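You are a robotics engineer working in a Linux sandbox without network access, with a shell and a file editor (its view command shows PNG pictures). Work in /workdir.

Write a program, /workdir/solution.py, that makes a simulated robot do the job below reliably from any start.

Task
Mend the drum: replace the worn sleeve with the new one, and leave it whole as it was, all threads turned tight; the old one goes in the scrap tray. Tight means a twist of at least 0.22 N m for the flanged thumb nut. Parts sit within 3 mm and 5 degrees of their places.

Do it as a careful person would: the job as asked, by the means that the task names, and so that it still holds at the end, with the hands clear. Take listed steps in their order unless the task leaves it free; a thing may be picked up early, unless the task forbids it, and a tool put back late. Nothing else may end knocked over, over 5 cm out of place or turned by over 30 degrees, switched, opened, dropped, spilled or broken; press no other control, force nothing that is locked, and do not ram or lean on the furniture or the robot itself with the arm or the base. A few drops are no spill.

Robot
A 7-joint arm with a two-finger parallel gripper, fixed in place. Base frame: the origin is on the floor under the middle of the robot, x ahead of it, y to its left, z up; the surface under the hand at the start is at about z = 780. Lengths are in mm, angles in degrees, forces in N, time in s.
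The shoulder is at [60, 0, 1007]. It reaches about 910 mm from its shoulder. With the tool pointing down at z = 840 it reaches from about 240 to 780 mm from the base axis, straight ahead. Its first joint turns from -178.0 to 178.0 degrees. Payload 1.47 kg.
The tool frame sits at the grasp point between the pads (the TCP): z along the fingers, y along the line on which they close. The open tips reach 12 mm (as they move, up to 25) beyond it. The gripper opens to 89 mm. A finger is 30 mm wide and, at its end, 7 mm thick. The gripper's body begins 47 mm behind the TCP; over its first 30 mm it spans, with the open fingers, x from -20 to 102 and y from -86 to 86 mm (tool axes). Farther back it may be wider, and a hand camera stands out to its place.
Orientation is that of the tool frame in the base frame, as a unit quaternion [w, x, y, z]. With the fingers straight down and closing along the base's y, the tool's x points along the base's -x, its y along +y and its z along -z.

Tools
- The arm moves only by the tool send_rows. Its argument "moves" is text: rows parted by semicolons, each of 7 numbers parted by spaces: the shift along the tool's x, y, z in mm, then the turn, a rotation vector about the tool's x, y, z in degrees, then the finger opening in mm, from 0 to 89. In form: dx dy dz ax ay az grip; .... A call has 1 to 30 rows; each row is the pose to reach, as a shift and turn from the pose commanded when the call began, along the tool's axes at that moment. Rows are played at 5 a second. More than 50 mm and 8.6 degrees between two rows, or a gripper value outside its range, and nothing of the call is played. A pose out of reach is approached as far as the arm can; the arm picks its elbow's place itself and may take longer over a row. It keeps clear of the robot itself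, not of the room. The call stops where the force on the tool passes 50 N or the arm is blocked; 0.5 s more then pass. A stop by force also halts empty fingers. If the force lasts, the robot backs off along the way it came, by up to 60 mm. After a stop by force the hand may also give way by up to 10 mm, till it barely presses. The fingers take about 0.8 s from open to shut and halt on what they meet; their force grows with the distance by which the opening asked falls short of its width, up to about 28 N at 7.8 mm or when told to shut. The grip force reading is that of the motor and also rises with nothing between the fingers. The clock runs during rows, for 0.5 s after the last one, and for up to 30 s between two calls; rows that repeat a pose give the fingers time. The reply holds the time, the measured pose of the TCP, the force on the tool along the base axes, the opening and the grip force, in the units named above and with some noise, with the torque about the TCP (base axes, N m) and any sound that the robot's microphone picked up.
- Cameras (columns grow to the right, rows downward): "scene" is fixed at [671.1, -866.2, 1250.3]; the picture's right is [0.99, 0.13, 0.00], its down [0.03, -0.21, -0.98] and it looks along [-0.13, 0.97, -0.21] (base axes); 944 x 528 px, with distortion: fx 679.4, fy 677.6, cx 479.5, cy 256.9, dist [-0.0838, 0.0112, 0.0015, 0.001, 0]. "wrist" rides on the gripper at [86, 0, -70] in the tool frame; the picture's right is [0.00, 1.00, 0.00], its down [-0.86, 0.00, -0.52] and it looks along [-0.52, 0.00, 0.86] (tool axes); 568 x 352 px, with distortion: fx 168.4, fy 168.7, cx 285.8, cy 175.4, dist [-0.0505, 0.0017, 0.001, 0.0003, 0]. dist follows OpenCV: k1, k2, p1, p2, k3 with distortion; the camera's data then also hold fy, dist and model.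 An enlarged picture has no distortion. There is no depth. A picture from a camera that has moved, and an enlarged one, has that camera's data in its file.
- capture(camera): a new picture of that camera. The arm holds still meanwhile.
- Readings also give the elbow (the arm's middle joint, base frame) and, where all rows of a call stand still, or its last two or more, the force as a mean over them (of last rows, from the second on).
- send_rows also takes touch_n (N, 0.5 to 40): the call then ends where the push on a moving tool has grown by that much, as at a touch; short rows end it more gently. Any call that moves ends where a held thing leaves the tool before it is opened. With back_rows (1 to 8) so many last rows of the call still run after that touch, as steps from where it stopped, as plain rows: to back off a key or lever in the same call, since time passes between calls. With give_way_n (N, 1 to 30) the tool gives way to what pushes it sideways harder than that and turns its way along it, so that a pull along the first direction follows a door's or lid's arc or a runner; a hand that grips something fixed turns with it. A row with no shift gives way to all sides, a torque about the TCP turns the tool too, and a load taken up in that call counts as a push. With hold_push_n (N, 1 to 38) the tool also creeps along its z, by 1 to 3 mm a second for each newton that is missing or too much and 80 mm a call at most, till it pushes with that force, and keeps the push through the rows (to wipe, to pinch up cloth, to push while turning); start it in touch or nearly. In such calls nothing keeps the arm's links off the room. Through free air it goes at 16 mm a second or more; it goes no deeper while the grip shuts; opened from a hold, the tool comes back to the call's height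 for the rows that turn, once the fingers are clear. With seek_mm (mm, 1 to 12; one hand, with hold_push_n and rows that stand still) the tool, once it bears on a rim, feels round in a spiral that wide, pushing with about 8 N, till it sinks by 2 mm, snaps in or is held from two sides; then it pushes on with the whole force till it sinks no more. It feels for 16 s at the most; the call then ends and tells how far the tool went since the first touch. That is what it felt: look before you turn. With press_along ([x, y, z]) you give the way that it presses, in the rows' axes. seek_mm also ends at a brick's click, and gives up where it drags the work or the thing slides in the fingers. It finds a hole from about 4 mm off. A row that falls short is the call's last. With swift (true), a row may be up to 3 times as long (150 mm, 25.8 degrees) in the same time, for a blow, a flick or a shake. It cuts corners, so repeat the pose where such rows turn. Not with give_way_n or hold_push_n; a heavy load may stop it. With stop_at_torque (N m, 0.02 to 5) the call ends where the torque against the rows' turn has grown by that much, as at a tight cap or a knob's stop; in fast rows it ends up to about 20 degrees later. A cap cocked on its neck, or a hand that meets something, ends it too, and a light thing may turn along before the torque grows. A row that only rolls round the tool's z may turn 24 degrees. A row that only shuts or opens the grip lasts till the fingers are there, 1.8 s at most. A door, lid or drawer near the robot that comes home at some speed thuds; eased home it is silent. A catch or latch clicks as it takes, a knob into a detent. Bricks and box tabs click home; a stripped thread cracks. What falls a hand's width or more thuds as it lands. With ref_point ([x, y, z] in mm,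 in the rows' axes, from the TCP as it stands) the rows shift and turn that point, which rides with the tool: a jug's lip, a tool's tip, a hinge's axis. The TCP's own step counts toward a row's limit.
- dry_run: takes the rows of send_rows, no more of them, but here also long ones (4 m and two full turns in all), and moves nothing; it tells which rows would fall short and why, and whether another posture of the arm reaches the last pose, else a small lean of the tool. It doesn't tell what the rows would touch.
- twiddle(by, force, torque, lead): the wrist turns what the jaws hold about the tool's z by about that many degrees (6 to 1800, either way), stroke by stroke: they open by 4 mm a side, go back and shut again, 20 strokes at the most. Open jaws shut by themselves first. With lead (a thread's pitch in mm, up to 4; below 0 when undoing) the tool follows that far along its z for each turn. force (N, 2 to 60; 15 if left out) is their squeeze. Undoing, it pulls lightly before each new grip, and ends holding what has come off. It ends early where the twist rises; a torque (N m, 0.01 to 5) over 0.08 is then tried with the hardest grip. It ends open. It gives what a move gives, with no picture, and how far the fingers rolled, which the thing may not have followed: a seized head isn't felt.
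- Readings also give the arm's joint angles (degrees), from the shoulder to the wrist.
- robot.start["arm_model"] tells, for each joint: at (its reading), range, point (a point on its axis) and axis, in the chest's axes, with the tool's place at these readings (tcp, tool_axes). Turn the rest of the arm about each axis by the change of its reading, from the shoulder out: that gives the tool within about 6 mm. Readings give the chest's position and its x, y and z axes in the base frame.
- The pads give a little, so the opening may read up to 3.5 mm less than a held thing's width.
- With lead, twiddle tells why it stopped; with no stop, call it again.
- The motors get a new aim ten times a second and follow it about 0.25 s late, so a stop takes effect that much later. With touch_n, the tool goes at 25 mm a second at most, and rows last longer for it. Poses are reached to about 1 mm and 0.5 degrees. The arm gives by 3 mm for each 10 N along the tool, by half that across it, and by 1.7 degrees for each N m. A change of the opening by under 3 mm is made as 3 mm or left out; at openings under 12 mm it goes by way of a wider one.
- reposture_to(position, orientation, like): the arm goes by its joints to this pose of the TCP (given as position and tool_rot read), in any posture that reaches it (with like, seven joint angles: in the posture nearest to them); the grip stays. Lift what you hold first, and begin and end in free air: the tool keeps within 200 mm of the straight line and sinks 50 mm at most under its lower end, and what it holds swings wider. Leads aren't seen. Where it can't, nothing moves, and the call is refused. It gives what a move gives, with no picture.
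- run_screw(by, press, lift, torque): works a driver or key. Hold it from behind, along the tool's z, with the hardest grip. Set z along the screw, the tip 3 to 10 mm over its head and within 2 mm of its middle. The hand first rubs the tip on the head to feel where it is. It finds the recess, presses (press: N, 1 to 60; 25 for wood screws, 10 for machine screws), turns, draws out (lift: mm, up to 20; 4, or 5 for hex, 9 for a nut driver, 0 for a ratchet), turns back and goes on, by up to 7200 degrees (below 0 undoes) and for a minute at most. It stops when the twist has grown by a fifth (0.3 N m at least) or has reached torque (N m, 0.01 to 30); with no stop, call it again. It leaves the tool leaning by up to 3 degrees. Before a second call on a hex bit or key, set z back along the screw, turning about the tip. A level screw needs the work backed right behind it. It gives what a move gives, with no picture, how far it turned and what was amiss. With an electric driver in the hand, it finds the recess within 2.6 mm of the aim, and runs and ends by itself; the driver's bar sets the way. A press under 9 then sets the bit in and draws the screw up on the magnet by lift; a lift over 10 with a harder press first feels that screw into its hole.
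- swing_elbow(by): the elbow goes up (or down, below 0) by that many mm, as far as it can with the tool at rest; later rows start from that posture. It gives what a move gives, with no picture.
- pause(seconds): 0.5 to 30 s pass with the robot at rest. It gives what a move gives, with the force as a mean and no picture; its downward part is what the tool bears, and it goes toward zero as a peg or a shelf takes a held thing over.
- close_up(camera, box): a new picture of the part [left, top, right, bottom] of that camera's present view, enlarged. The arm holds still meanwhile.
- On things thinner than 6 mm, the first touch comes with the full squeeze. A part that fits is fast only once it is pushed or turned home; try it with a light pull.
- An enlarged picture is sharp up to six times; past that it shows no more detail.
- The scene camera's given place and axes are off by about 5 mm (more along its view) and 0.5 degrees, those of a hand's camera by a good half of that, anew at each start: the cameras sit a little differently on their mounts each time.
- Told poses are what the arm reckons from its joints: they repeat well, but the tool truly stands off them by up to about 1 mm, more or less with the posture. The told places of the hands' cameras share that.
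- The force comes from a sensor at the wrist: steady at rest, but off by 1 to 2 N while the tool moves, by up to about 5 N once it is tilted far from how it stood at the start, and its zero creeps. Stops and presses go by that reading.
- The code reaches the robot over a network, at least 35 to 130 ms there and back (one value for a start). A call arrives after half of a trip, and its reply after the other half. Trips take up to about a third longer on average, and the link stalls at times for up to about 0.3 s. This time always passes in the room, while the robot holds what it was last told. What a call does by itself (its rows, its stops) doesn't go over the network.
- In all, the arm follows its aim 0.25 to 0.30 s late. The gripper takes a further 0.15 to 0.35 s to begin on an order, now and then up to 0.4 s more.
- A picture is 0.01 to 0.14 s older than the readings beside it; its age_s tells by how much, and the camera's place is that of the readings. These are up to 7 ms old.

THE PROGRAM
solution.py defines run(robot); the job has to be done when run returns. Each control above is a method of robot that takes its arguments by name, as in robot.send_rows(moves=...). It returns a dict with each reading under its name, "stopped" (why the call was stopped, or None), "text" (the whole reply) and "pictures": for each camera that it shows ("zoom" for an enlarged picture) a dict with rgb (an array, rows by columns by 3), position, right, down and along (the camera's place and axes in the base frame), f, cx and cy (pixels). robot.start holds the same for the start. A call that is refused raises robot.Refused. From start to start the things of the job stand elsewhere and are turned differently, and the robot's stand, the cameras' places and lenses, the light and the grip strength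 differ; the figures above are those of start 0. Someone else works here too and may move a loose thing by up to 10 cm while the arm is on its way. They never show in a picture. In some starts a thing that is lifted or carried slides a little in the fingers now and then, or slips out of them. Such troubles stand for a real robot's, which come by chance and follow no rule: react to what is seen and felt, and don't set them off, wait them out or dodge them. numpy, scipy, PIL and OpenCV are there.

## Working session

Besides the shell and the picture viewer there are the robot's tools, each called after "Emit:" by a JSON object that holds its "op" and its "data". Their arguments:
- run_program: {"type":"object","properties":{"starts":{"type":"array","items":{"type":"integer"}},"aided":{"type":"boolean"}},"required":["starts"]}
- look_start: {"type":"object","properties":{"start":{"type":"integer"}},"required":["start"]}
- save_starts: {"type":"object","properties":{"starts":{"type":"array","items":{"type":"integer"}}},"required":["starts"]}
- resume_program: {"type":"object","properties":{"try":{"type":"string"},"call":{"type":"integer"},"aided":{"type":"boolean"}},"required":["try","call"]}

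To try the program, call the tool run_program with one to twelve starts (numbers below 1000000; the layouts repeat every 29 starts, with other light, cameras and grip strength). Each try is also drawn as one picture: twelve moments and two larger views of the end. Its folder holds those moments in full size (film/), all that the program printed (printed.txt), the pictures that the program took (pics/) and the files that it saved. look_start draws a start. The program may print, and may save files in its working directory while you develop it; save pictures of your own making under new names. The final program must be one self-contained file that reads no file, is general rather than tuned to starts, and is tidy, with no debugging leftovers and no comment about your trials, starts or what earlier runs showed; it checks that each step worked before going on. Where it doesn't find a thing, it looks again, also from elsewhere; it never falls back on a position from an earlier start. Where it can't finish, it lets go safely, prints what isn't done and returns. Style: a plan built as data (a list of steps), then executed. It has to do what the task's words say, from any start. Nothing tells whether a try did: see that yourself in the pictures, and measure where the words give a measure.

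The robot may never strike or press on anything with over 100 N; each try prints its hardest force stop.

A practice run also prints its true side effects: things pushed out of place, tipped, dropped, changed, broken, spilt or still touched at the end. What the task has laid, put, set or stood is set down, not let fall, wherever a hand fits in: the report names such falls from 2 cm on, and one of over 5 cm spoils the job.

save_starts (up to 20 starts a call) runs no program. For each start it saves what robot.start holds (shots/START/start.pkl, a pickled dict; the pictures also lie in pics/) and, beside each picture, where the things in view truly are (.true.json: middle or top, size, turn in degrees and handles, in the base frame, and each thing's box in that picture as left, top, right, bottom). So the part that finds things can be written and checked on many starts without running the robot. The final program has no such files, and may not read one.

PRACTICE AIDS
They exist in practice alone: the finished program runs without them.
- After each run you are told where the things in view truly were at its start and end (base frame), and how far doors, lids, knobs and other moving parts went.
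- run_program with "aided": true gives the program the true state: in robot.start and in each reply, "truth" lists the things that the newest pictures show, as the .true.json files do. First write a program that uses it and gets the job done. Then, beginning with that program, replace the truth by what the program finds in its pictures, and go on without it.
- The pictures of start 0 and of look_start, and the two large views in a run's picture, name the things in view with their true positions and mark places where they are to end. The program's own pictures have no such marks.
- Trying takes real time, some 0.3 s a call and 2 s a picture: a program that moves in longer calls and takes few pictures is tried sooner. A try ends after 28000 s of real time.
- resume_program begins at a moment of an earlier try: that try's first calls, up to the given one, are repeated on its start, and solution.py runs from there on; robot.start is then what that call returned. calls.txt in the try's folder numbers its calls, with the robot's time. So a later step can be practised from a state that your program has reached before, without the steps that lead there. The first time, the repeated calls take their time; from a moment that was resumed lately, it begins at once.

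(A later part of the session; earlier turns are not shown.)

```bash
cd /workdir && cat src/c_arm.py src/d_map.py
```

```text
class Chain:
    """Kinematics of the arm with its elbow up, for batches of poses."""

    def __init__(self, start):
        model = start['arm_model']
        chest = np.array(start['chest position'])
        self.at = np.array(model['at'])
        self.points = np.array(model['point']) + chest
        self.axes = np.array(model['axis']) / length(np.array(model['axis']))[:, None]
        self.tcp = np.array(model['tcp']) + chest
        self.tool = Rotation.from_matrix(np.array(model['tool_axes']).T).as_matrix()
        self.shoulder = self.points[0]

    def forward(self, joints):
        """Joint points, joint axes, TCP and tool axes."""
        turned = np.tile(np.eye(3), (len(joints), 1, 1))
        place = before = self.shoulder
        points, axes = [], []
        for point, axis, angle in zip(self.points, self.axes, (joints - self.at).T):
            place, before = place + turned @ (point - before), point
            points.append(place)
            axes.append(turned @ axis)
            turned = turned @ turn(angle[:, None] * axis)
        return np.stack(points, 1), np.stack(axes, 1), place + turned @ (self.tcp - before), turned @ self.tool

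    def solve(self, place, axes):
        """Joint angles for the poses, and which of them are reached."""
        place, axes = np.reshape(place, (-1, 3)), np.reshape(axes, (-1, 3, 3))
        joints = np.tile([0.0, 20, 0, 80, 0, 70, 0], (len(place), 1))
        joints[:, 0] = bearing(place - 247 * axes[:, :, 2] - self.shoulder)
        joints[:, 6] = wrap(joints[:, 0] - bearing(axes[:, :, 0]))
        free = [0, 1, 3, 4, 5, 6]
        for _ in range(16):
            points, hinges, tcp, tool = self.forward(joints)
            error = np.hstack([(place - tcp) / 300, np.radians(turn_vector(axes @ tool.transpose(0, 2, 1)))])
            effect = np.concatenate([np.cross(hinges, tcp[:, None] - points) / 300, hinges], 2)[:, free]
            step = np.linalg.solve(effect @ effect.transpose(0, 2, 1) + 1e-3 * np.eye(6), effect @ error[..., None])
            joints[:, free] += np.degrees(step / np.maximum(1, np.abs(step).max(1, keepdims=True) / 0.4))[..., 0]
        joints[:, 4:] = wrap(joints[:, 4:])
        return joints, length(error) < 3e-3

    def within_reach(self, places, axes):
        """The places of the TCP, drawn toward the shoulder as far as the arm's length asks for."""
        wrist = places + axes @ WRIST - self.shoulder
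        farthest = np.sqrt(np.maximum(640 ** 2 - wrist[..., 2] ** 2, 0))
        return places - wrist * FLAT * np.maximum(1 - farthest / length(wrist * FLAT), 0)[..., None]


class Arm:
    """Moves the tool in base coordinates, keeps the latest readings and calls check after each move."""

    def __init__(self, robot, check):
        self.robot, self.check = robot, check
        self.chain = Chain(robot.start)
        self.opening = 89.0
        self.note(robot.start)
        self.accept()

    def note(self, reply):
        self.place = np.array(reply['position'], float)
        self.axes = Rotation.from_quat(np.roll(reply['tool_rot'], -1)).as_matrix()
        self.force = np.array(reply.get('mean force') or reply['ft_force'], float)
        self.torque = np.array(reply['wrist_torque'], float)
        self.width = reply['gripper_width']
        self.joints = np.array(reply['joint angles'], float)
        self.stopped = reply.get('stopped') or next((key for key in reply if key.startswith('out of reach')), None)

    def accept(self):
        """Take the measured pose as the one that the next rows count from."""
        self.aim, self.aim_axes = self.place, self.axes

    def play(self, poses, **options):
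        """Go through the poses, one row each. False if the call was stopped."""
        for first in range(0, len(poses), 21):
            batch = poses[first:first + 21]
            rows = [[*(place - self.aim) @ self.aim_axes, *turn_vector(self.aim_axes.T @ axes)] for place, axes in batch]
            if not self.send(rows, *batch[-1], **options):
                return False
        return True

    def send(self, rows, place, axes, **options):
        text = '; '.join(' '.join(f'{value:.2f}' for value in [*row, self.opening]) for row in rows)
        self.note(self.robot.send_rows(moves=text, **options))
        self.aim, self.aim_axes = place, axes
        arrived = not self.stopped
        if not arrived:
            self.accept()
        self.check()
        return arrived

    def follow(self, corners, step=45.0, rest=0, **options):
        """Go through the poses along straight lines, and stand still for some rows at the end."""
        poses = []
        for (here, axes), (there, goal) in itertools.pairwise([(self.aim, self.aim_axes), *corners]):
            swing = turn_vector(axes.T @ goal)
            count = int(max(length(there - here) / step, length(swing) / 8.2)) + 1
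            poses += [(here + (there - here) * k / count, axes @ turn(swing * k / count)) for k in range(1, count + 1)]
        return self.play(poses + poses[-1:] * rest, **options)

    def move(self, place, axes=None, **options):
        return self.follow([(place, self.aim_axes if axes is None else axes)], **options)

    def settle(self, place, axes, slack=0.5):
        """Go to the pose through free air, and correct what the readings show to be left."""
        self.move(place, axes, rest=2)
        for _ in range(3):
            if length(place - self.place) < slack and length(turn_vector(axes.T @ self.axes)) < 0.6 * slack:
                break
            self.accept()
            self.move(place, axes, rest=2)

    def go_level(self, z, step=5.0, **options):
        """Move the TCP straight up or down."""
        return self.move(at_height(self.aim, z), step=step, **options)

    def feel(self):
        """The force on the tool at rest."""
        self.move(self.aim, rest=2)
        return self.force

    def ease(self, unloaded):
        """Give way sideways until what is held no longer presses on the arbor."""
        for _ in range(4):
            push = (self.feel() - unloaded) * FLAT
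            if length(push) < 2:
                break
            self.move(self.aim + push * min(0.15, 1.5 / length(push)))

    def roll(self, by, advance=0.0, step=23.5, **options):
        """Turn clockwise about the tool's z while going along it."""
        count = int(abs(by) / step) + 1
        rows = [[0, 0, advance * k / count, 0, 0, by * k / count] for k in range(1, count + 1)]
        return self.send(rows, self.aim + advance * self.aim_axes[:, 2], self.aim_axes @ turn(by * UP), **options)

    def set_opening(self, opening):
        self.opening = opening
        self.move(self.aim)

    def joint_way(self, place, axes):
        """The largest turn that a joint has to make for the pose."""
        return np.abs(self.chain.solve(place, axes)[0][0] - self.joints).max()

    def repose(self, place, axes):
        """Go to the pose by the joints, ending with the elbow up. False if the robot refuses."""
        like = self.chain.solve(place, axes)[0][0]
        try:
            self.note(self.robot.reposture_to(position=place.tolist(), like=like.tolist(),
                                              orientation=np.roll(Rotation.from_matrix(axes).as_quat(), 1).tolist()))
        except self.robot.Refused:
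            return False
        self.accept()
        self.check()
        return True


class Eye:
    """The wrist camera."""

    def __init__(self, arm):
        picture = arm.robot.start['pictures']['wrist']
        first = View(picture)
        self.arm, self.lens, self.distortion = arm, first.lens, np.array(picture['dist'], float)
        self.size = np.array(first.rgb.shape[1::-1])
        self.place, self.axes = (first.place - arm.place) @ arm.axes, arm.axes.T @ first.axes
        self.mount = np.zeros(6)

    def look(self, target=None, reach=0.0, load=()):
        """The whole view, or an enlarged one of what lies within reach of the target."""
        if target is None:
            picture = self.arm.robot.capture(camera='wrist')['pictures']['wrist']
        else:
            middle = ((target - self.arm.place) @ self.arm.axes - self.place) @ self.axes
            ways = np.array([way for way in itertools.product((-1, 0, 1), repeat=3) if any(way)])
            ball = middle + reach * ways / length(ways)[:, None]
            rays = np.clip(ball / np.maximum(ball[:, 2:], 1), [-2, -1.3, 1], [2, 1.3, 1])
            pixels = cv2.projectPoints(rays, np.zeros(3), np.zeros(3), self.lens, self.distortion)[0][:, 0]
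            box = [*np.clip(pixels.min(0), 0, self.size - 41), *np.clip(pixels.max(0), 40, self.size - 1)]
            picture = self.arm.robot.close_up(camera='wrist', box=[int(value) for value in box])['pictures']['zoom']
        view = View(picture).remount(self.mount)
        view.sight = open_sight(view, self.arm, load)
        return view

    def calibrate(self, views, part, guess):
        """Find how the camera sits on its mount from views of one upright part; gives that part's foot."""
        mark = 0.7 * part.height * UP
        for reach in (16, 6, 4):
            marks = [view.project(locate(view, part, guess, reach)[0] + mark) for view in views]

            def misses(unknown):
                foot = np.append(unknown[6:], guess[2])
                off = [(view.remount(unknown[:6]).project(foot + mark) - pixel) * length(foot - view.place) / view.lens[0, 0]
                       for view, pixel in zip(views, marks)]
                return np.concatenate([*off, unknown[:3] / 12, unknown[3:6]])

            fit = optimize.least_squares(misses, [*self.mount, *guess[:2]], loss='soft_l1', f_scale=0.4)
            self.mount, guess = fit.x[:6], np.append(fit.x[6:], guess[2])
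            spread = np.abs(misses(fit.x)[:-6]).max()
        if spread > 2:
            self.mount = np.zeros(6)
            raise Trouble('the views of the drum do not agree')
        return guess
def finger_tip(opening):
    return np.interp(opening, [30, 50, 66, 89], [25.5, 23.5, 20, 12.5])


def hand_points(opening):
    """Points on the outline of the hand and its camera, in tool axes."""
    half, tip = opening / 2, finger_tip(opening)
    knuckle = np.interp(opening, [0, 89], [62, 86])

    def box(x0, x1, z0, z1):
        return [(x0, z0), (x1, z0), (x1, z1), (x0, z1)]

    solids = [([(-16, tip - 41), (16, tip - 41), (16, tip - 2), (14, tip), (-14, tip), (-16, tip - 2)], half, half + 8),
              (box(-10, 10, tip - 55, tip - 14), half + 15, half + 15),
              (box(-9, 9, -50, tip - 52), half + 22, half + 30),
              (box(-8, 8, -72, -47), 58, knuckle),
              ([(-21, -47), (29, -47), (29, -85), (38, -120), (38, -160), (-38, -160), (-33, -100), (-23, -80)], 0, 51),
              (box(-56, -33, -118, -81), 0, 17),
              ([(75, -80), (97, -66), (109, -86), (87, -101), (37, -130)], 0, 15)]
    points = []
    for corners, inner, outer in solids:
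        corners = np.array(corners, float)
        for a, b in zip(corners, np.roll(corners, 1, 0)):
            for x, z in np.linspace(a, b, int(length(b - a) / 10) + 1, endpoint=False):
                points += [(x, side * y, z) for y in np.linspace(inner, outer, int((outer - inner) / 11 + 1.9))
                           for side in (-1, 1)]
    return np.unique(points, axis=0)


def open_sight(view, arm, load=()):
    """Mask of the pixels of a wrist picture that the hand and its load do not hide."""
    points = hand_points(arm.width)
    points = np.vstack([points[(points[:, 2] > -100) & (points[:, 0] < 40)], *load]) @ arm.axes.T + arm.place
    mask = np.ones(view.rgb.shape[:2], np.float32)
    for pixel, depth in zip(view.project(points), (points - view.place) @ view.axes[:, 2]):
        if depth > 10:
            cv2.circle(mask, pixel.astype(int).tolist(), int(8 * view.lens[0, 0] / depth), 0, -1)
    return mask


class Relief:
    """Height of all that stands round a place, and the bare table there, from overlapping pictures."""
    CELL = 5.0
    REACH = 520.0
    LEVELS = np.arange(0.0, 281.0, 5.0)

    def __init__(self, pairs, middle):
        self.cells = grid(middle, self.REACH, self.CELL, TABLE)
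        shape = (len(self.LEVELS), *self.cells.shape[:2])
        empty, surface = np.zeros(shape, np.int16), np.zeros(shape, np.int16)
        for one, other in pairs:
            lookup = self.match(one, other)
            for k, level in enumerate(self.LEVELS):
                stretch = (one.place[2] - TABLE) / (one.place[2] - TABLE - level)
                above = level - lookup(one.place + (self.cells - one.place) * stretch)
                empty[k] += above > (15 if k else 80)
                surface[k] += np.abs(above) <= 15
        self.table = (surface[0] >= 2) & (surface[0] > 3 * empty[0])
        levels = self.LEVELS[:, None, None]
        lowest_air = np.where((empty >= 2) & (empty > surface), levels, self.LEVELS[-1] + 15).min(0)
        highest_solid = np.where((surface >= 3) & (surface > empty), levels, 0).max(0)
        self.height = ndimage.median_filter(np.maximum(lowest_air, highest_solid) - 12, 3)

    @staticmethod
    def match(one, other, step=2.0, size=700):
        """Stereo: gives for a point of the table's plane the height of what the first view sees there."""
        base = length((other.place - one.place) * FLAT)
        along = (other.place - one.place) * FLAT / base
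        frame = np.array([along, np.cross(UP, along), UP])
        corner = at_height(one.place, TABLE) - size / 2 * step * (frame[0] + frame[1])
        rows, columns = np.indices((size, size), np.float32)
        textures, sights = [], []
        for view in (one, other):
            onto = view.lens @ view.axes.T @ np.column_stack([*step * frame[:2], corner - view.place])
            grey, sight = (cv2.warpPerspective(image, onto, (size, size), flags=cv2.INTER_LINEAR | cv2.WARP_INVERSE_MAP)
                           for image in (np.log(view.rgb.mean(-1, np.float32) + 15), view.sight))
            sight *= onto[2, 0] * columns + onto[2, 1] * rows + onto[2, 2] > 1
            detail = cv2.GaussianBlur(grey, (0, 0), 0.8) - cv2.GaussianBlur(grey, (0, 0), 4)
            detail /= np.sqrt(cv2.GaussianBlur(detail ** 2, (0, 0), 3) + 1e-4)
            textures.append(np.clip(128 + 30 * detail * sight, 0, 255).astype(np.uint8))
            sights.append(sight)
        matcher = cv2.StereoSGBM_create(-32, 112, 7, P1=600, P2=6000, disp12MaxDiff=1, preFilterCap=63,
                                        uniquenessRatio=8, speckleWindowSize=100, speckleRange=1)
        shift = matcher.compute(*textures).astype(np.float32) / 16
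        valid = (shift >= -32) & (sights[0] * cv2.remap(sights[1], columns - shift, rows, cv2.INTER_LINEAR) > 0.99)
        heights = np.where(valid, (one.place[2] - TABLE) * shift / np.maximum(base / step + shift, 1), np.nan)
        heights -= np.median(heights[np.abs(heights) < 30]) if np.any(np.abs(heights) < 30) else 0

        def lookup(points):
            index = (points - corner) @ frame.T / step
            return ndimage.map_coordinates(heights, [index[..., 1], index[..., 0]], order=0, cval=np.nan)
        return lookup


def distance_field(height, cell):
    """Distance to a height map at each level and cell; below 0 inside it."""
    levels = np.arange(0, height.max() + 60, cell, dtype=np.float32)
    field = np.full((len(levels), *height.shape), 500, np.float32)
    for k, level in enumerate(levels[levels <= height.max()]):
        solid = height >= level
        aside = ndimage.distance_transform_edt(~solid, cell).astype(np.float32)
        np.minimum(field[k:], np.hypot(aside, (levels[k:] - level)[:, None, None]), out=field[k:])
        field[k, solid] = cell - ndimage.distance_transform_edt(solid, cell)[solid]
    return field
```

```bash
cd /workdir && cat src/e_parts.py
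```

```text
@dataclass(eq=False)
class Hold:
    """How a part sits in the hand: its foot and its axis, in tool axes."""
    foot: np.ndarray
    axis: np.ndarray

    @classmethod
    def upright(cls, tilt, level):
        """The hand leans by tilt, and the grip point is on the part's axis, that far over its foot."""
        axis = UP @ lean(0, tilt)
        return cls(GRIP - level * axis, axis)

    @property
    def tilt(self):
        """The lean of the hand at which the part is upright."""
        return np.degrees(np.arctan2(-self.axis[0], -self.axis[2]))

    @property
    def by_faces(self):
        return abs(self.axis[1]) > 0.7


@dataclass(eq=False)
class Part:
    """A round part with rims of (radius, height).

    rests gives the angles from upright at which it lies still, each with the number of further grips that it then
    takes to stand it up. foot and axis tell where it is; axis is None while it is held or has to be looked for.
    """
    name: str
    colour: str | None
    rims: tuple
    radius: float
    bore: float
    hold: Hold = None
    rests: dict = None
    threaded: bool = False
    foot: np.ndarray = None
    axis: np.ndarray = None

    @property
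    def height(self):
        return self.rims[-1][1]

    @property
    def girth(self):
        return max(self.rims)[0]

    @property
    def middle(self):
        return self.foot + self.height / 2 * self.axis

    def span(self, hold):
        """The least and the greatest width that the fingers may meet."""
        return (self.height, self.height) if hold.by_faces else (2 * self.radius, 2 * self.girth)

    def opening(self, hold):
        return self.span(hold)[1] + 15

    def foot_level(self, axes):
        """How far the foot is above the part's lowest point."""
        return np.max([radius * length(axes * FLAT) - z * axes[..., 2] for radius, z in self.rims], 0)

    def resting_axes(self):
        axes = np.vstack([-lean(np.arange(5, 360, 15 if tip % 180 else 360), tip)[:, :, 2] for tip in self.rests])
        return axes if self.rests[180] else axes[axes @ [0, 1, 1] > 0]

    def centred(self, hold):
        """The hold once the closing fingers have brought the part into line with them."""
        middle = (hold.foot + self.height / 2 * hold.axis) * [1, 0, 1]
        axis = unit(hold.axis * ([0, 1, 0] if hold.by_faces else [1, 0, 1]))
        if axis[2] > 0 and not self.rests[180]:
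            axis = -axis
        return Hold(middle - self.height / 2 * axis, axis)


def make_parts():
    sleeve = dict(rims=((24.7, 0), (24.7, 32)), radius=25, bore=6.7,
                  hold=Hold.upright(40, 28), rests={0: 0, 90: 1, 180: 0})
    ring = dict(rims=((19.1, 0), (20, 0.9), (20, 11.1), (19.1, 12)), radius=20, bore=7,
                hold=Hold.upright(40, 22), rests={0: 0, 90: 1, 180: 0})
    nut = dict(rims=((20.8, 0), (20.8, 3.2), (17.1, 10), (17.1, 19.7)), radius=17, bore=4,
               hold=Hold.upright(0, 21), rests={0: 0, 106: 1, 180: 2}, threaded=True)
    parts = [Part('worn sleeve', None, **sleeve), Part('lower ring', None, **ring),
             Part('blue sleeve', 'blue', **sleeve), Part('upper ring', None, **ring),
             Part('yellow sleeve', 'yellow', **sleeve), Part('nut', 'brass', **nut),
             Part('new sleeve', 'red', **sleeve)]
    return {part.name: part for part in parts}


def outline(part, feet, axes, eye):
    """Points and directions of a part's edges for many poses, and which of them face the eye."""
    feet, axes = feet[:, None], np.broadcast_to(axes, feet.shape)[:, None]
    level = np.sum((eye - feet) * axes, -1, keepdims=True)
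    out = eye - feet - level * axes
    away = np.maximum(length(out)[..., None], 1e-6)
    near = out / away
    side = np.cross(axes, near)
    points, directions, shown = [], [], []

    def circle(radius, z, count, wall):
        angle = np.linspace(0, 2 * np.pi, count, endpoint=False)[:, None]
        points.append(feet + z * axes + radius * (np.cos(angle) * near + np.sin(angle) * side))
        directions.append((np.cos(angle) * side - np.sin(angle) * near) * 2 * np.pi * radius / count)
        over_face = (z == part.height) * (level - z) - (z == 0) * level
        face = np.clip(2 * radius * over_face / away - 0.3, 0, 1)
        shown.append(np.maximum(face, wall & (np.cos(angle) * away > radius)))

    for rim in part.rims:
        circle(*rim, 36, True)
    circle(part.bore, np.where(level > 0, part.height, 0), 16, False)
    for (radius, bottom), (upper, top) in itertools.pairwise(part.rims):
        cosine = np.minimum(radius / away, 1)
        for sign in (-1, 1) if radius == upper else ():
            rim = feet + radius * (cosine * near + sign * np.sqrt(1 - cosine ** 2) * side)
            points.append(rim + np.linspace(bottom, top, 7)[1:-1, None] * axes)
            directions.append(np.broadcast_to(axes * (top - bottom) / 5, points[-1].shape))
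            shown.append(np.repeat(cosine < 1, 5, 1))
    return np.concatenate(points, 1), np.concatenate(directions, 1), np.concatenate(shown, 1)[..., 0]


def edge_score(view, part, feet, axes, slack, sharp=False, summed=False):
    """How well the picture's edges follow the part's outline, for many poses: a share, or a length if summed."""
    pixels_per_mm = view.lens[0, 0] / max(np.median((feet - view.place) @ view.axes[:, 2]), 50)
    field = view.edges(round(max(slack * pixels_per_mm, 0.6), 1), sharp)
    axes, scores = np.broadcast_to(axes, feet.shape), []
    for first in range(0, len(feet), 2000):
        points, directions, shown = outline(part, feet[first:first + 2000], axes[first:first + 2000], view.place)
        pixels = view.project(points)
        run = (view.project(points + directions) - pixels) @ [1, 1j]
        found = ndimage.map_coordinates(field, [pixels[..., 1], pixels[..., 0]], order=1)
        weight = shown * np.abs(run) * length(points - view.place) / view.lens[0, 0] + 1e-9
        match = -np.real(found * np.exp(-2j * np.angle(run)))
        scores.append(np.sum((match - 0.08) * weight, 1) if summed else np.average(match, 1, weight))
    return np.concatenate(scores)


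def locate(view, part, guess, reach, axis=UP):
    """Foot of a part with that axis within reach of the guess, and how sure that is, from 0 to 1."""
    feet = grid(guess, reach, 2.0, guess[2]).reshape(-1, 3)
    foot = feet[edge_score(view, part, feet, axis, 0.7).argmax()]
    for span, step in ((2.0, 0.5), (0.5, 0.1)):
        feet = grid(foot, span, step, foot[2]).reshape(-1, 3)
        foot = feet[edge_score(view, part, feet, axis, 0.6, sharp=True).argmax()]
    return foot, edge_score(view, part, foot[None], axis, 0.5)[0]


def locate_in_hand(view, part, foot, axis, across):
    """Foot and axis of a held part that may have slid between pads which lie across that direction."""
    pose, frame, middle = np.zeros(4), np.array([np.cross(across, axis), across, axis]), foot + part.height / 2 * axis
    for spans, counts, slack in (((10, 0, 12, 24), (11, 1, 25, 13), 0.6), ((3, 1, 1, 4), (9, 5, 7, 9), 0.35),
                                 ((0.8, 0.2, 0.3, 1.5), (7, 3, 5, 7), 0.25)):
        poses = pose + list(itertools.product(*(np.linspace(-s, s, n) for s, n in zip(spans, counts))))
        axes = turn(np.outer(poses[:, 3], across)) @ axis
        feet = middle + poses[:, :3] @ frame - part.height / 2 * axes
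        likely = 1 - length(poses / [100, 1000, 150, 250])
        best = (edge_score(view, part, feet, axes, slack, sharp=True, summed=True) * likely).argmax()
        pose = poses[best]
    return feet[best], axes[best], edge_score(view, part, feet[[best]], axes[best], 0.4)[0]


def resting_scores(views, part, places):
    """The part's middles if it lay over the places in each of its resting axes, and how well these fit."""
    axes = part.resting_axes()
    middles = places + (part.foot_level(axes) + part.height / 2 * axes[:, 2])[:, None, None] * UP
    return middles, np.mean([[edge_score(view, part, some - part.height / 2 * axis, axis, 1.5)
                              for some, axis in zip(middles, axes)] for view in views], 0)


def refine(views, part, middle, axis, leaning):
    """The best pose near the given one, as the length of outline that fits, the foot and the axis."""
    random = np.random.default_rng(0)
    for scale in np.geomspace(1, 0.06, 9):
        shifts, turns = random.normal(0, scale, (2, 300, 3))
        shifts[0] = turns[0] = 0
        middles = middle + shifts * [3, 3, 6 * leaning]
        axes = turn(12 * turns * [leaning, leaning, 1]) @ axis
        feet = middles - part.height / 2 * axes
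        scores = np.mean([edge_score(view, part, feet, axes, max(1.5 * scale, 0.4), sharp=True, summed=True)
                          for view in views], 0)
        middle, axis = middles[scores.argmax()], axes[scores.argmax()]
    return scores.max(), middle - part.height / 2 * axis, axis


def find_pose(views, part, places):
    """For a part that lies or leans over one of the places: the length of outline that fits, its foot and axis."""
    middles, scores = resting_scores(views, part, places)
    starts = [(middles[k, scores[k].argmax()], part.resting_axes()[k]) for k in np.argsort(-scores.max(1))[:5]]
    resting, leaning = (max((refine(views, part, *start, free) for start in starts), key=lambda fit: fit[0])
                        for free in (False, True))
    return leaning[0], *(leaning if leaning[0] > 1.45 * resting[0] else resting)[1:]


def has_colour(views, part, foot, axis):
    """Whether the wall, as far as it shows in that pose, has the part's colour, or is plain if the part has none."""
    views = [view for view in views
             if length(np.cross(view.place - foot, axis)) - part.radius > 0.1 * length(view.place - foot)]

    def tint(colour):
        return np.mean([view.wall_tint(colour, foot[None], part.radius, part.height, axis) for view in views])
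    return not views or (tint(part.colour) > 0.1 if part.colour else max(map(tint, ('red', 'blue', 'yellow'))) < 0.27)


def find_square(views, colour, side, guess, reach):
    """Middle and turn of a level square of the colour, and how clearly it stands out."""
    plane = grid(guess, reach + side, 3.0, guess[2])
    seen = sum(view.sample(view.sight, plane) for view in views)
    tint = sum(view.sample(view.sight * view.tint(colour), plane) for view in views) / np.maximum(seen, 1)
    allowed, found = length(plane - guess) <= reach, []
    for angle in range(0, 90, 3):
        beyond = np.abs(grid([0, 0], side, 3.0, 0) @ turn(angle * UP)).max(-1) - side / 2
        inner, outer = (beyond > -12) & (beyond <= 0), (beyond > 0) & (beyond < 12)
        middle, score = best_of(plane, cv2.filter2D(tint, -1, inner / inner.sum() - outer / outer.sum()) - ~allowed)
        found.append((middle, angle, score))
    return max(found, key=lambda entry: entry[2])
```

```bash
cd /workdir && cat src/f_bench.py
```

```text
def beyond_square(points, middle, angle, side):
    """How far the points lie outside a level square; below 0 inside it."""
    over = np.abs((points - middle) @ turn(angle * UP))[..., :2] - side / 2
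    return length(np.maximum(over, 0)) + np.minimum(over.max(-1), 0)


def beyond_cylinder(points, foot, axis, radius, height):
    level = (points - foot) @ axis
    aside = length(points - foot - level[..., None] * axis) - radius
    return np.hypot(np.maximum(aside, 0), np.maximum(np.abs(level - height / 2) - height / 2, 0))


def suits_arbor(part, hold, level):
    """Whether the part can be brought down the arbor to that level with that hold."""
    if hold.by_faces or not -10 < hold.tilt < 50:
        return False
    if part.threaded:
        return abs(hold.tilt) < 2.5 and np.all(np.abs(hold.foot - part.hold.foot) < [1.5, 1.5, 4])
    hand = (hand_points(2 * part.radius) - hold.foot) @ lean(0, hold.tilt).T
    return hand[:, 2].min() > -3 and length(hand[hand[:, 2] < ARBOR_TIP + 5 - level] * FLAT).min() > 9


def clearance(part, hold, axes):
    """How far the finger tips are above the lowest point of the held part."""
    tip = finger_tip(part.span(hold)[0])
    corners = axes[..., 2, :] @ (np.array([[-14, 0, tip], [14, 0, tip]]) - hold.foot).T
    return corners.min(-1) + part.foot_level(axes @ hold.axis)


def landing(part, hold):
    """The hand's lean for setting the held part down, and what that costs: under 1 if the part comes to stand upright."""
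    tips = np.degrees(np.arccos(np.clip(LEANS[:, 2] @ hold.axis, -1, 1)))
    angles, grips = np.array(list(part.rests.items())).T[..., None]
    costs = grips + ((tips - angles) / 10) ** 2 + np.maximum(-clearance(part, hold, LEANS), 0) / 8 + np.abs(TILTS) / 1e4
    return TILTS[costs.min(0).argmin()], costs.min()


@dataclass
class Grasp:
    """The tool's axes for a hold on a part at that foot, and the room that is left round the hand."""
    foot: np.ndarray
    hold: Hold
    axes: np.ndarray
    cost: float = 0.0
    room: float = 0.0

    def place(self, foot):
        """Where the TCP is when the part is at that foot."""
        return foot - self.axes @ self.hold.foot

    @property
    def point(self):
        return self.place(self.foot) + self.axes @ GRIP


def makeshift_grasps(part):
    """All grasps on a loose part in any pose; they cost less if they are deep and soon get it upright."""
    line = np.arange(0.5, part.height)[:, None]
    asides = range(-14, 15, 7) if abs(part.axis[2]) > 0.9 else range(-21, 22, 3)
    for heading, tilt in itertools.product(bearing(part.axis) + np.arange(0, 360, 15), (43, 30, 15, 0, -15, -30, -47, -60)):
        axes = lean(heading, tilt)
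        skew = np.degrees(np.arcsin(min(abs(part.axis @ axes[:, 1]), length(np.cross(part.axis, axes[:, 1])))))
        for lift, aside in itertools.product(range(0, 31, 3), asides) if skew < 17 else ():
            place = part.middle + lift * UP + aside * toward(heading) - axes @ GRIP
            hold = Hold((part.foot - place) @ axes, part.axis @ axes)
            x, _, z = (hold.foot + line * hold.axis).T
            depth = np.sum((np.abs(x) < 14) & (z > -12) & (z < 22))
            if depth < 4 or clearance(part, hold, axes) < max(part.height / 4 * part.axis[2], 1.5):
                continue
            held = part.centred(hold)
            last_tilt, cost = landing(part, held)
            if clearance(part, held, lean(0, last_tilt)) >= part.height / 5:
                steep = max(-40 - min(tilt, last_tilt), 0)
                yield Grasp(part.foot, hold, axes, 15 + 150 * cost + skew + steep + (150 + 2 * abs(aside)) / depth)


class Bench:
    """What is known of the things on the table, and where the hand fits between them."""

    def __init__(self, chain):
        self.chain = chain
        self.parts = make_parts()
        self.arbor, self.tray, self.relief = np.zeros(3), None, None
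        self.block_turn = self.tray_turn = 0.0
        self.stack = [Part('collar', None, ((22, 0), (22, 5), (21.3, 6)), radius=22, bore=6, foot=BLOCK_TOP * UP, axis=UP)]
        for part in list(self.parts.values())[:-1]:
            self.mount(part, self.stack_top())
        self.blocked = []  # Grip points and tool axes with which the hand met something unforeseen.

    def stack_top(self):
        return self.stack[-1].foot[2] + self.stack[-1].height

    def mount(self, part, level):
        part.foot, part.axis = at_height(self.arbor, level), UP
        self.stack.append(part)

    def set_arbor(self, place):
        self.arbor = at_height(place, TABLE)
        for part in self.stack:
            part.foot = at_height(place, part.foot[2])

    def loose_parts(self):
        return [part for part in self.parts.values() if part.axis is not None and part not in self.stack]

    def ground(self, points):
        """Height of what a part would stand on at the points."""
        return np.select([beyond_square(points, self.arbor, self.block_turn, BLOCK_SIDE) < 0,
                          beyond_square(points, self.tray, self.tray_turn, TRAY_SIDE) < 0],
                         [BLOCK_TOP, TRAY_FLOOR], TABLE)

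    def open_places(self, middle, reach, step, besides=()):
        """Places on the ground round the middle at which no known part is."""
        places = grid(middle, reach, step, TABLE).reshape(-1, 3)
        places[:, 2] = self.ground(places)
        for other in [self.arbor, *besides, *(part.middle for part in self.loose_parts())]:
            places = places[length((places - other) * FLAT) > 18]
        return places

    def in_tray(self, part):
        return (part in self.loose_parts() and part.middle[2] < TRAY_RIM
                and beyond_square(part.middle, self.tray, self.tray_turn, TRAY_SIDE) < -10)

    def set_relief(self, relief):
        """Keep the relief as the map of all that is not a thing of the job."""
        cells, height = relief.cells, relief.height
        known = (height < 65) & ((beyond_square(cells, self.arbor, self.block_turn, BLOCK_SIDE) < 18)
                                 | (beyond_square(cells, self.tray, self.tray_turn, TRAY_SIDE) < 20))
        known |= length(cells - self.arbor) < 50
        for part in self.loose_parts():
            known |= (length((cells - part.middle) * FLAT) < 45) & (TABLE + height < part.middle[2] + 45)
        height = np.where(known | (height < 20), -1, ndimage.grey_closing(height, 9) + 8)
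        self.relief, self.distance = relief, distance_field(height, relief.CELL)
        top = ndimage.binary_opening(ndimage.binary_closing(relief.table | known | (height > 0), iterations=2), iterations=3)
        self.from_edge = ndimage.distance_transform_edt(top, relief.CELL)

    def room(self, points, skip=(), slack=0):
        """Free distance round the points. That to the job's own things counts more, as they are known better."""
        index = (points - self.relief.cells[0, 0]) / self.relief.CELL
        other = ndimage.map_coordinates(self.distance, np.moveaxis(index, -1, 0)[::-1], order=1, mode='nearest')
        z = points[..., 2]
        block = np.maximum(beyond_square(points, self.arbor, self.block_turn, BLOCK_SIDE), 0)
        wall = np.maximum(np.abs(beyond_square(points, self.tray, self.tray_turn, TRAY_SIDE) + 2) - 5, 0)
        own = [np.hypot(block, np.maximum(z - BLOCK_TOP, 0)), np.hypot(wall, np.maximum(z - TRAY_RIM, 0))]
        if 'drum' not in skip:
            own.append(beyond_cylinder(points, self.arbor, UP, 8, ARBOR_TIP - TABLE))
            own.append(beyond_cylinder(points, self.arbor, UP, 25, self.stack_top() - TABLE))
        own += [beyond_cylinder(points, part.foot, part.axis, part.girth, part.height)
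                for part in self.loose_parts() if part not in skip]
        return np.minimum(other + slack, 2.5 * np.min(own, 0))

    def arm_room(self, joints, opening, skip=(), load=(), slack=0):
        """Least room round the hand, its load and the forearm, for each set of joint angles."""
        points, hinges, tcp, tool = self.chain.forward(joints)
        hand = np.vstack([hand_points(opening), *load])
        wrist = points[:, 5]
        balls = [(tcp - back * tool[:, :, 2], 38) for back in (185, 215, 245)]
        balls += [(wrist + aside * hinges[:, 5], 48) for aside in (-35, 0, 35)]
        balls += [(wrist - back * hinges[:, 4], 55) for back in (60, 120, 180, 240)]
        rooms = [self.room(middle, skip) - radius for middle, radius in balls]
        rooms = [np.where(middle[:, 2] - radius > TABLE + 320, 99, room) for room, (middle, radius) in zip(rooms, balls)]
        rooms.append(self.room(tcp[:, None] + hand @ tool.transpose(0, 2, 1), skip, slack).min(1))
        return np.min(rooms, 0)

    def strain(self, points, axes):
        """Joint angles that bring the grip point to the points, and how awkward they are."""
        joints, reached = self.chain.solve(points - axes @ GRIP, axes)
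        low, high = np.array([-150, -15, -90, 35, -85, 35, -130]), np.array([150, 80, 90, 128, 85, 135, 130])
        over = np.maximum(np.maximum(low - joints, joints - high), 0)
        return joints, np.where(reached & (over.max(1) < 22), (over ** 2).sum(1) / 30, np.inf)

    def swing(self, point, axes):
        """How far the camera's side is turned from the line between shoulder and point."""
        return wrap(bearing(axes[..., 0]) - bearing(point - self.chain.shoulder))

    def all_round(self, foot, hold, tilt, spacing=5):
        """Grasps at that foot from all sides."""
        headings = bearing(foot - self.chain.shoulder) + np.arange(-160, 161, spacing)
        return [Grasp(foot, hold, axes) for axes in lean(headings, tilt)]

    def best_grasp(self, part, grasps, swing=None, skip=(), least_room=3, slack=0):
        """Of the grasps the one that suits the arm and leaves room to come straight down, or None."""
        grasps, best = sorted(grasps, key=lambda grasp: grasp.cost), None
        for first in range(0, len(grasps), 250):
            some = grasps[first:first + 250]
            if best and best.cost < some[0].cost + 12:
                break
            points, axes = np.array([grasp.point for grasp in some]), np.array([grasp.axes for grasp in some])
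            joints, costs = self.strain(points, axes)
            costs += self.strain(at_height(points, HOVER), axes)[1] + [grasp.cost for grasp in some]
            if swing is not None:
                costs += np.abs(self.swing(points, axes) - swing) / 35
            for point, turned in self.blocked:
                costs += (length((points - point) * FLAT) < 50) * (30 + 60 * (axes[:, :, 1] @ turned[:, 1] > 0.85))
            room = self.arm_room(joints, part.opening(some[0].hold), (part, *skip), slack=slack)
            costs += np.where(room > least_room, 600 / np.clip(room, 1, 50), np.inf)
            k = costs.argmin()
            if costs[k] < (best.cost if best else np.inf):
                best = replace(some[k], cost=costs[k], room=room[k] - slack)
        return best

    def arbor_grasp(self, part, level, hold):
        return self.best_grasp(part, self.all_round(at_height(self.arbor, level), hold, hold.tilt), skip=['drum'])

    def tray_grasp(self, part, hold):
        tilt, cost = landing(part, hold)
        return self.best_grasp(part, self.all_round(at_height(self.tray, TRAY_FLOOR), hold, tilt)) if cost < 1 else None

    def proper_grasp(self, part, swing=None):
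        grasps = self.all_round(part.foot, part.hold, part.hold.tilt) if part.axis[2] > 0.995 else []
        return self.best_grasp(part, grasps, swing)

    def table_grasp(self, part, swing=None):
        """The grasp for a loose part: with its proper hold if it can be, else with any, and closer to other things."""
        proper = self.proper_grasp(part, swing)
        if proper and proper.room > 10:
            return proper
        grasps = list(makeshift_grasps(part)) + ([replace(proper, cost=0)] if proper else [])
        for slack, by_faces in itertools.product((0, 10, 25), (False, True)):
            best = self.best_grasp(part, [grasp for grasp in grasps if grasp.hold.by_faces == by_faces], swing, slack=slack)
            if best:
                return best
        return None

    def vantage(self, target, slant, swing):
        """A grip point and tool axes from which the camera sees the target that far off the fingers' line."""
        swings, tilts = np.array(list(itertools.product(range(-135, 136, 15), (0, 20, -20, -35)))).T
        headings = bearing(target - self.chain.shoulder) + swings
        axes = lean(headings, tilts)
        over = HOVER + 10 - target[2] + (axes @ (CAMERA - GRIP))[:, 2:]
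        eyes = target + over * (UP + np.tan(np.radians(slant + tilts))[:, None] * toward(headings))
        points = eyes + axes @ (GRIP - CAMERA)
        joints, strain = self.strain(points, axes)
        sight = self.room(np.linspace(target, eyes, 12)[3:], self.loose_parts()).min(0)
        costs = (strain + np.abs(swings - swing) / 35 + np.abs(tilts) / 3 - np.clip(sight, 0, 60) / 3
                 + 1e3 * (self.arm_room(joints, 89) < 15))
        best = costs.argmin()
        return (points[best], axes[best]) if costs[best] < 500 else None

    def lanes(self):
        """Points that the hand has yet to pass at the drum, at the tray and at the new sleeve."""
        worn, new = self.parts['worn sleeve'], self.parts['new sleeve']
        grasps = [self.arbor_grasp(worn, SEAT, worn.hold), worn in self.stack and self.tray_grasp(worn, worn.hold),
                  new in self.loose_parts() and self.proper_grasp(new)]
        points = np.vstack([self.arbor] + [g.place(g.foot) + hand_points(new.opening(new.hold)) @ g.axes.T for g in grasps if g])
        return points[points[:, 2] < TABLE + 50]

    def free_spot(self, part, hold, swing):
        """The grasp at a bare spot of the table where the part is out of the way, and easy to take again."""
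        spots, from_edge = self.relief.cells[::5, ::5].reshape(-1, 3), self.from_edge[::5, ::5].ravel()
        gap = np.min([self.room(spots + 15 * UP, (part,)),
                      beyond_square(spots, self.arbor, self.block_turn, BLOCK_SIDE),
                      beyond_square(spots, self.tray, self.tray_turn, TRAY_SIDE),
                      *(length((spots - other.middle) * FLAT) - other.girth
                        for other in self.loose_parts() if other is not part)], 0)
        lane = length((spots[:, None] - self.lanes()) * FLAT).min(1)
        over_things = self.room(np.linspace(self.arbor, spots, 12) + 100 * UP, ('drum',)).min(0) < 25
        outward = (spots - self.chain.shoulder) * FLAT
        off_centre = np.maximum(np.abs(length(outward) - 500) - 100, 0)
        costs = (length(spots - self.arbor) / 20 + 40 * (lane < 45) + 6 * over_things + off_centre / 10
                 - np.minimum(gap, 70) / 3 - np.minimum(from_edge, 150) / 5)
        tilt = landing(part, hold)[0]
        feet = spots + part.foot_level(lean(0, tilt) @ hold.axis) * UP
        grasps = [replace(grasp, cost=costs[k] - 40 * unit(outward[k]) @ grasp.axes @ hold.axis)
                  for k in np.flatnonzero((gap > 45) & (from_edge > 65)) for grasp in self.all_round(feet[k], hold, tilt, 20)]
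        return self.best_grasp(part, grasps, swing, least_room=15)
```

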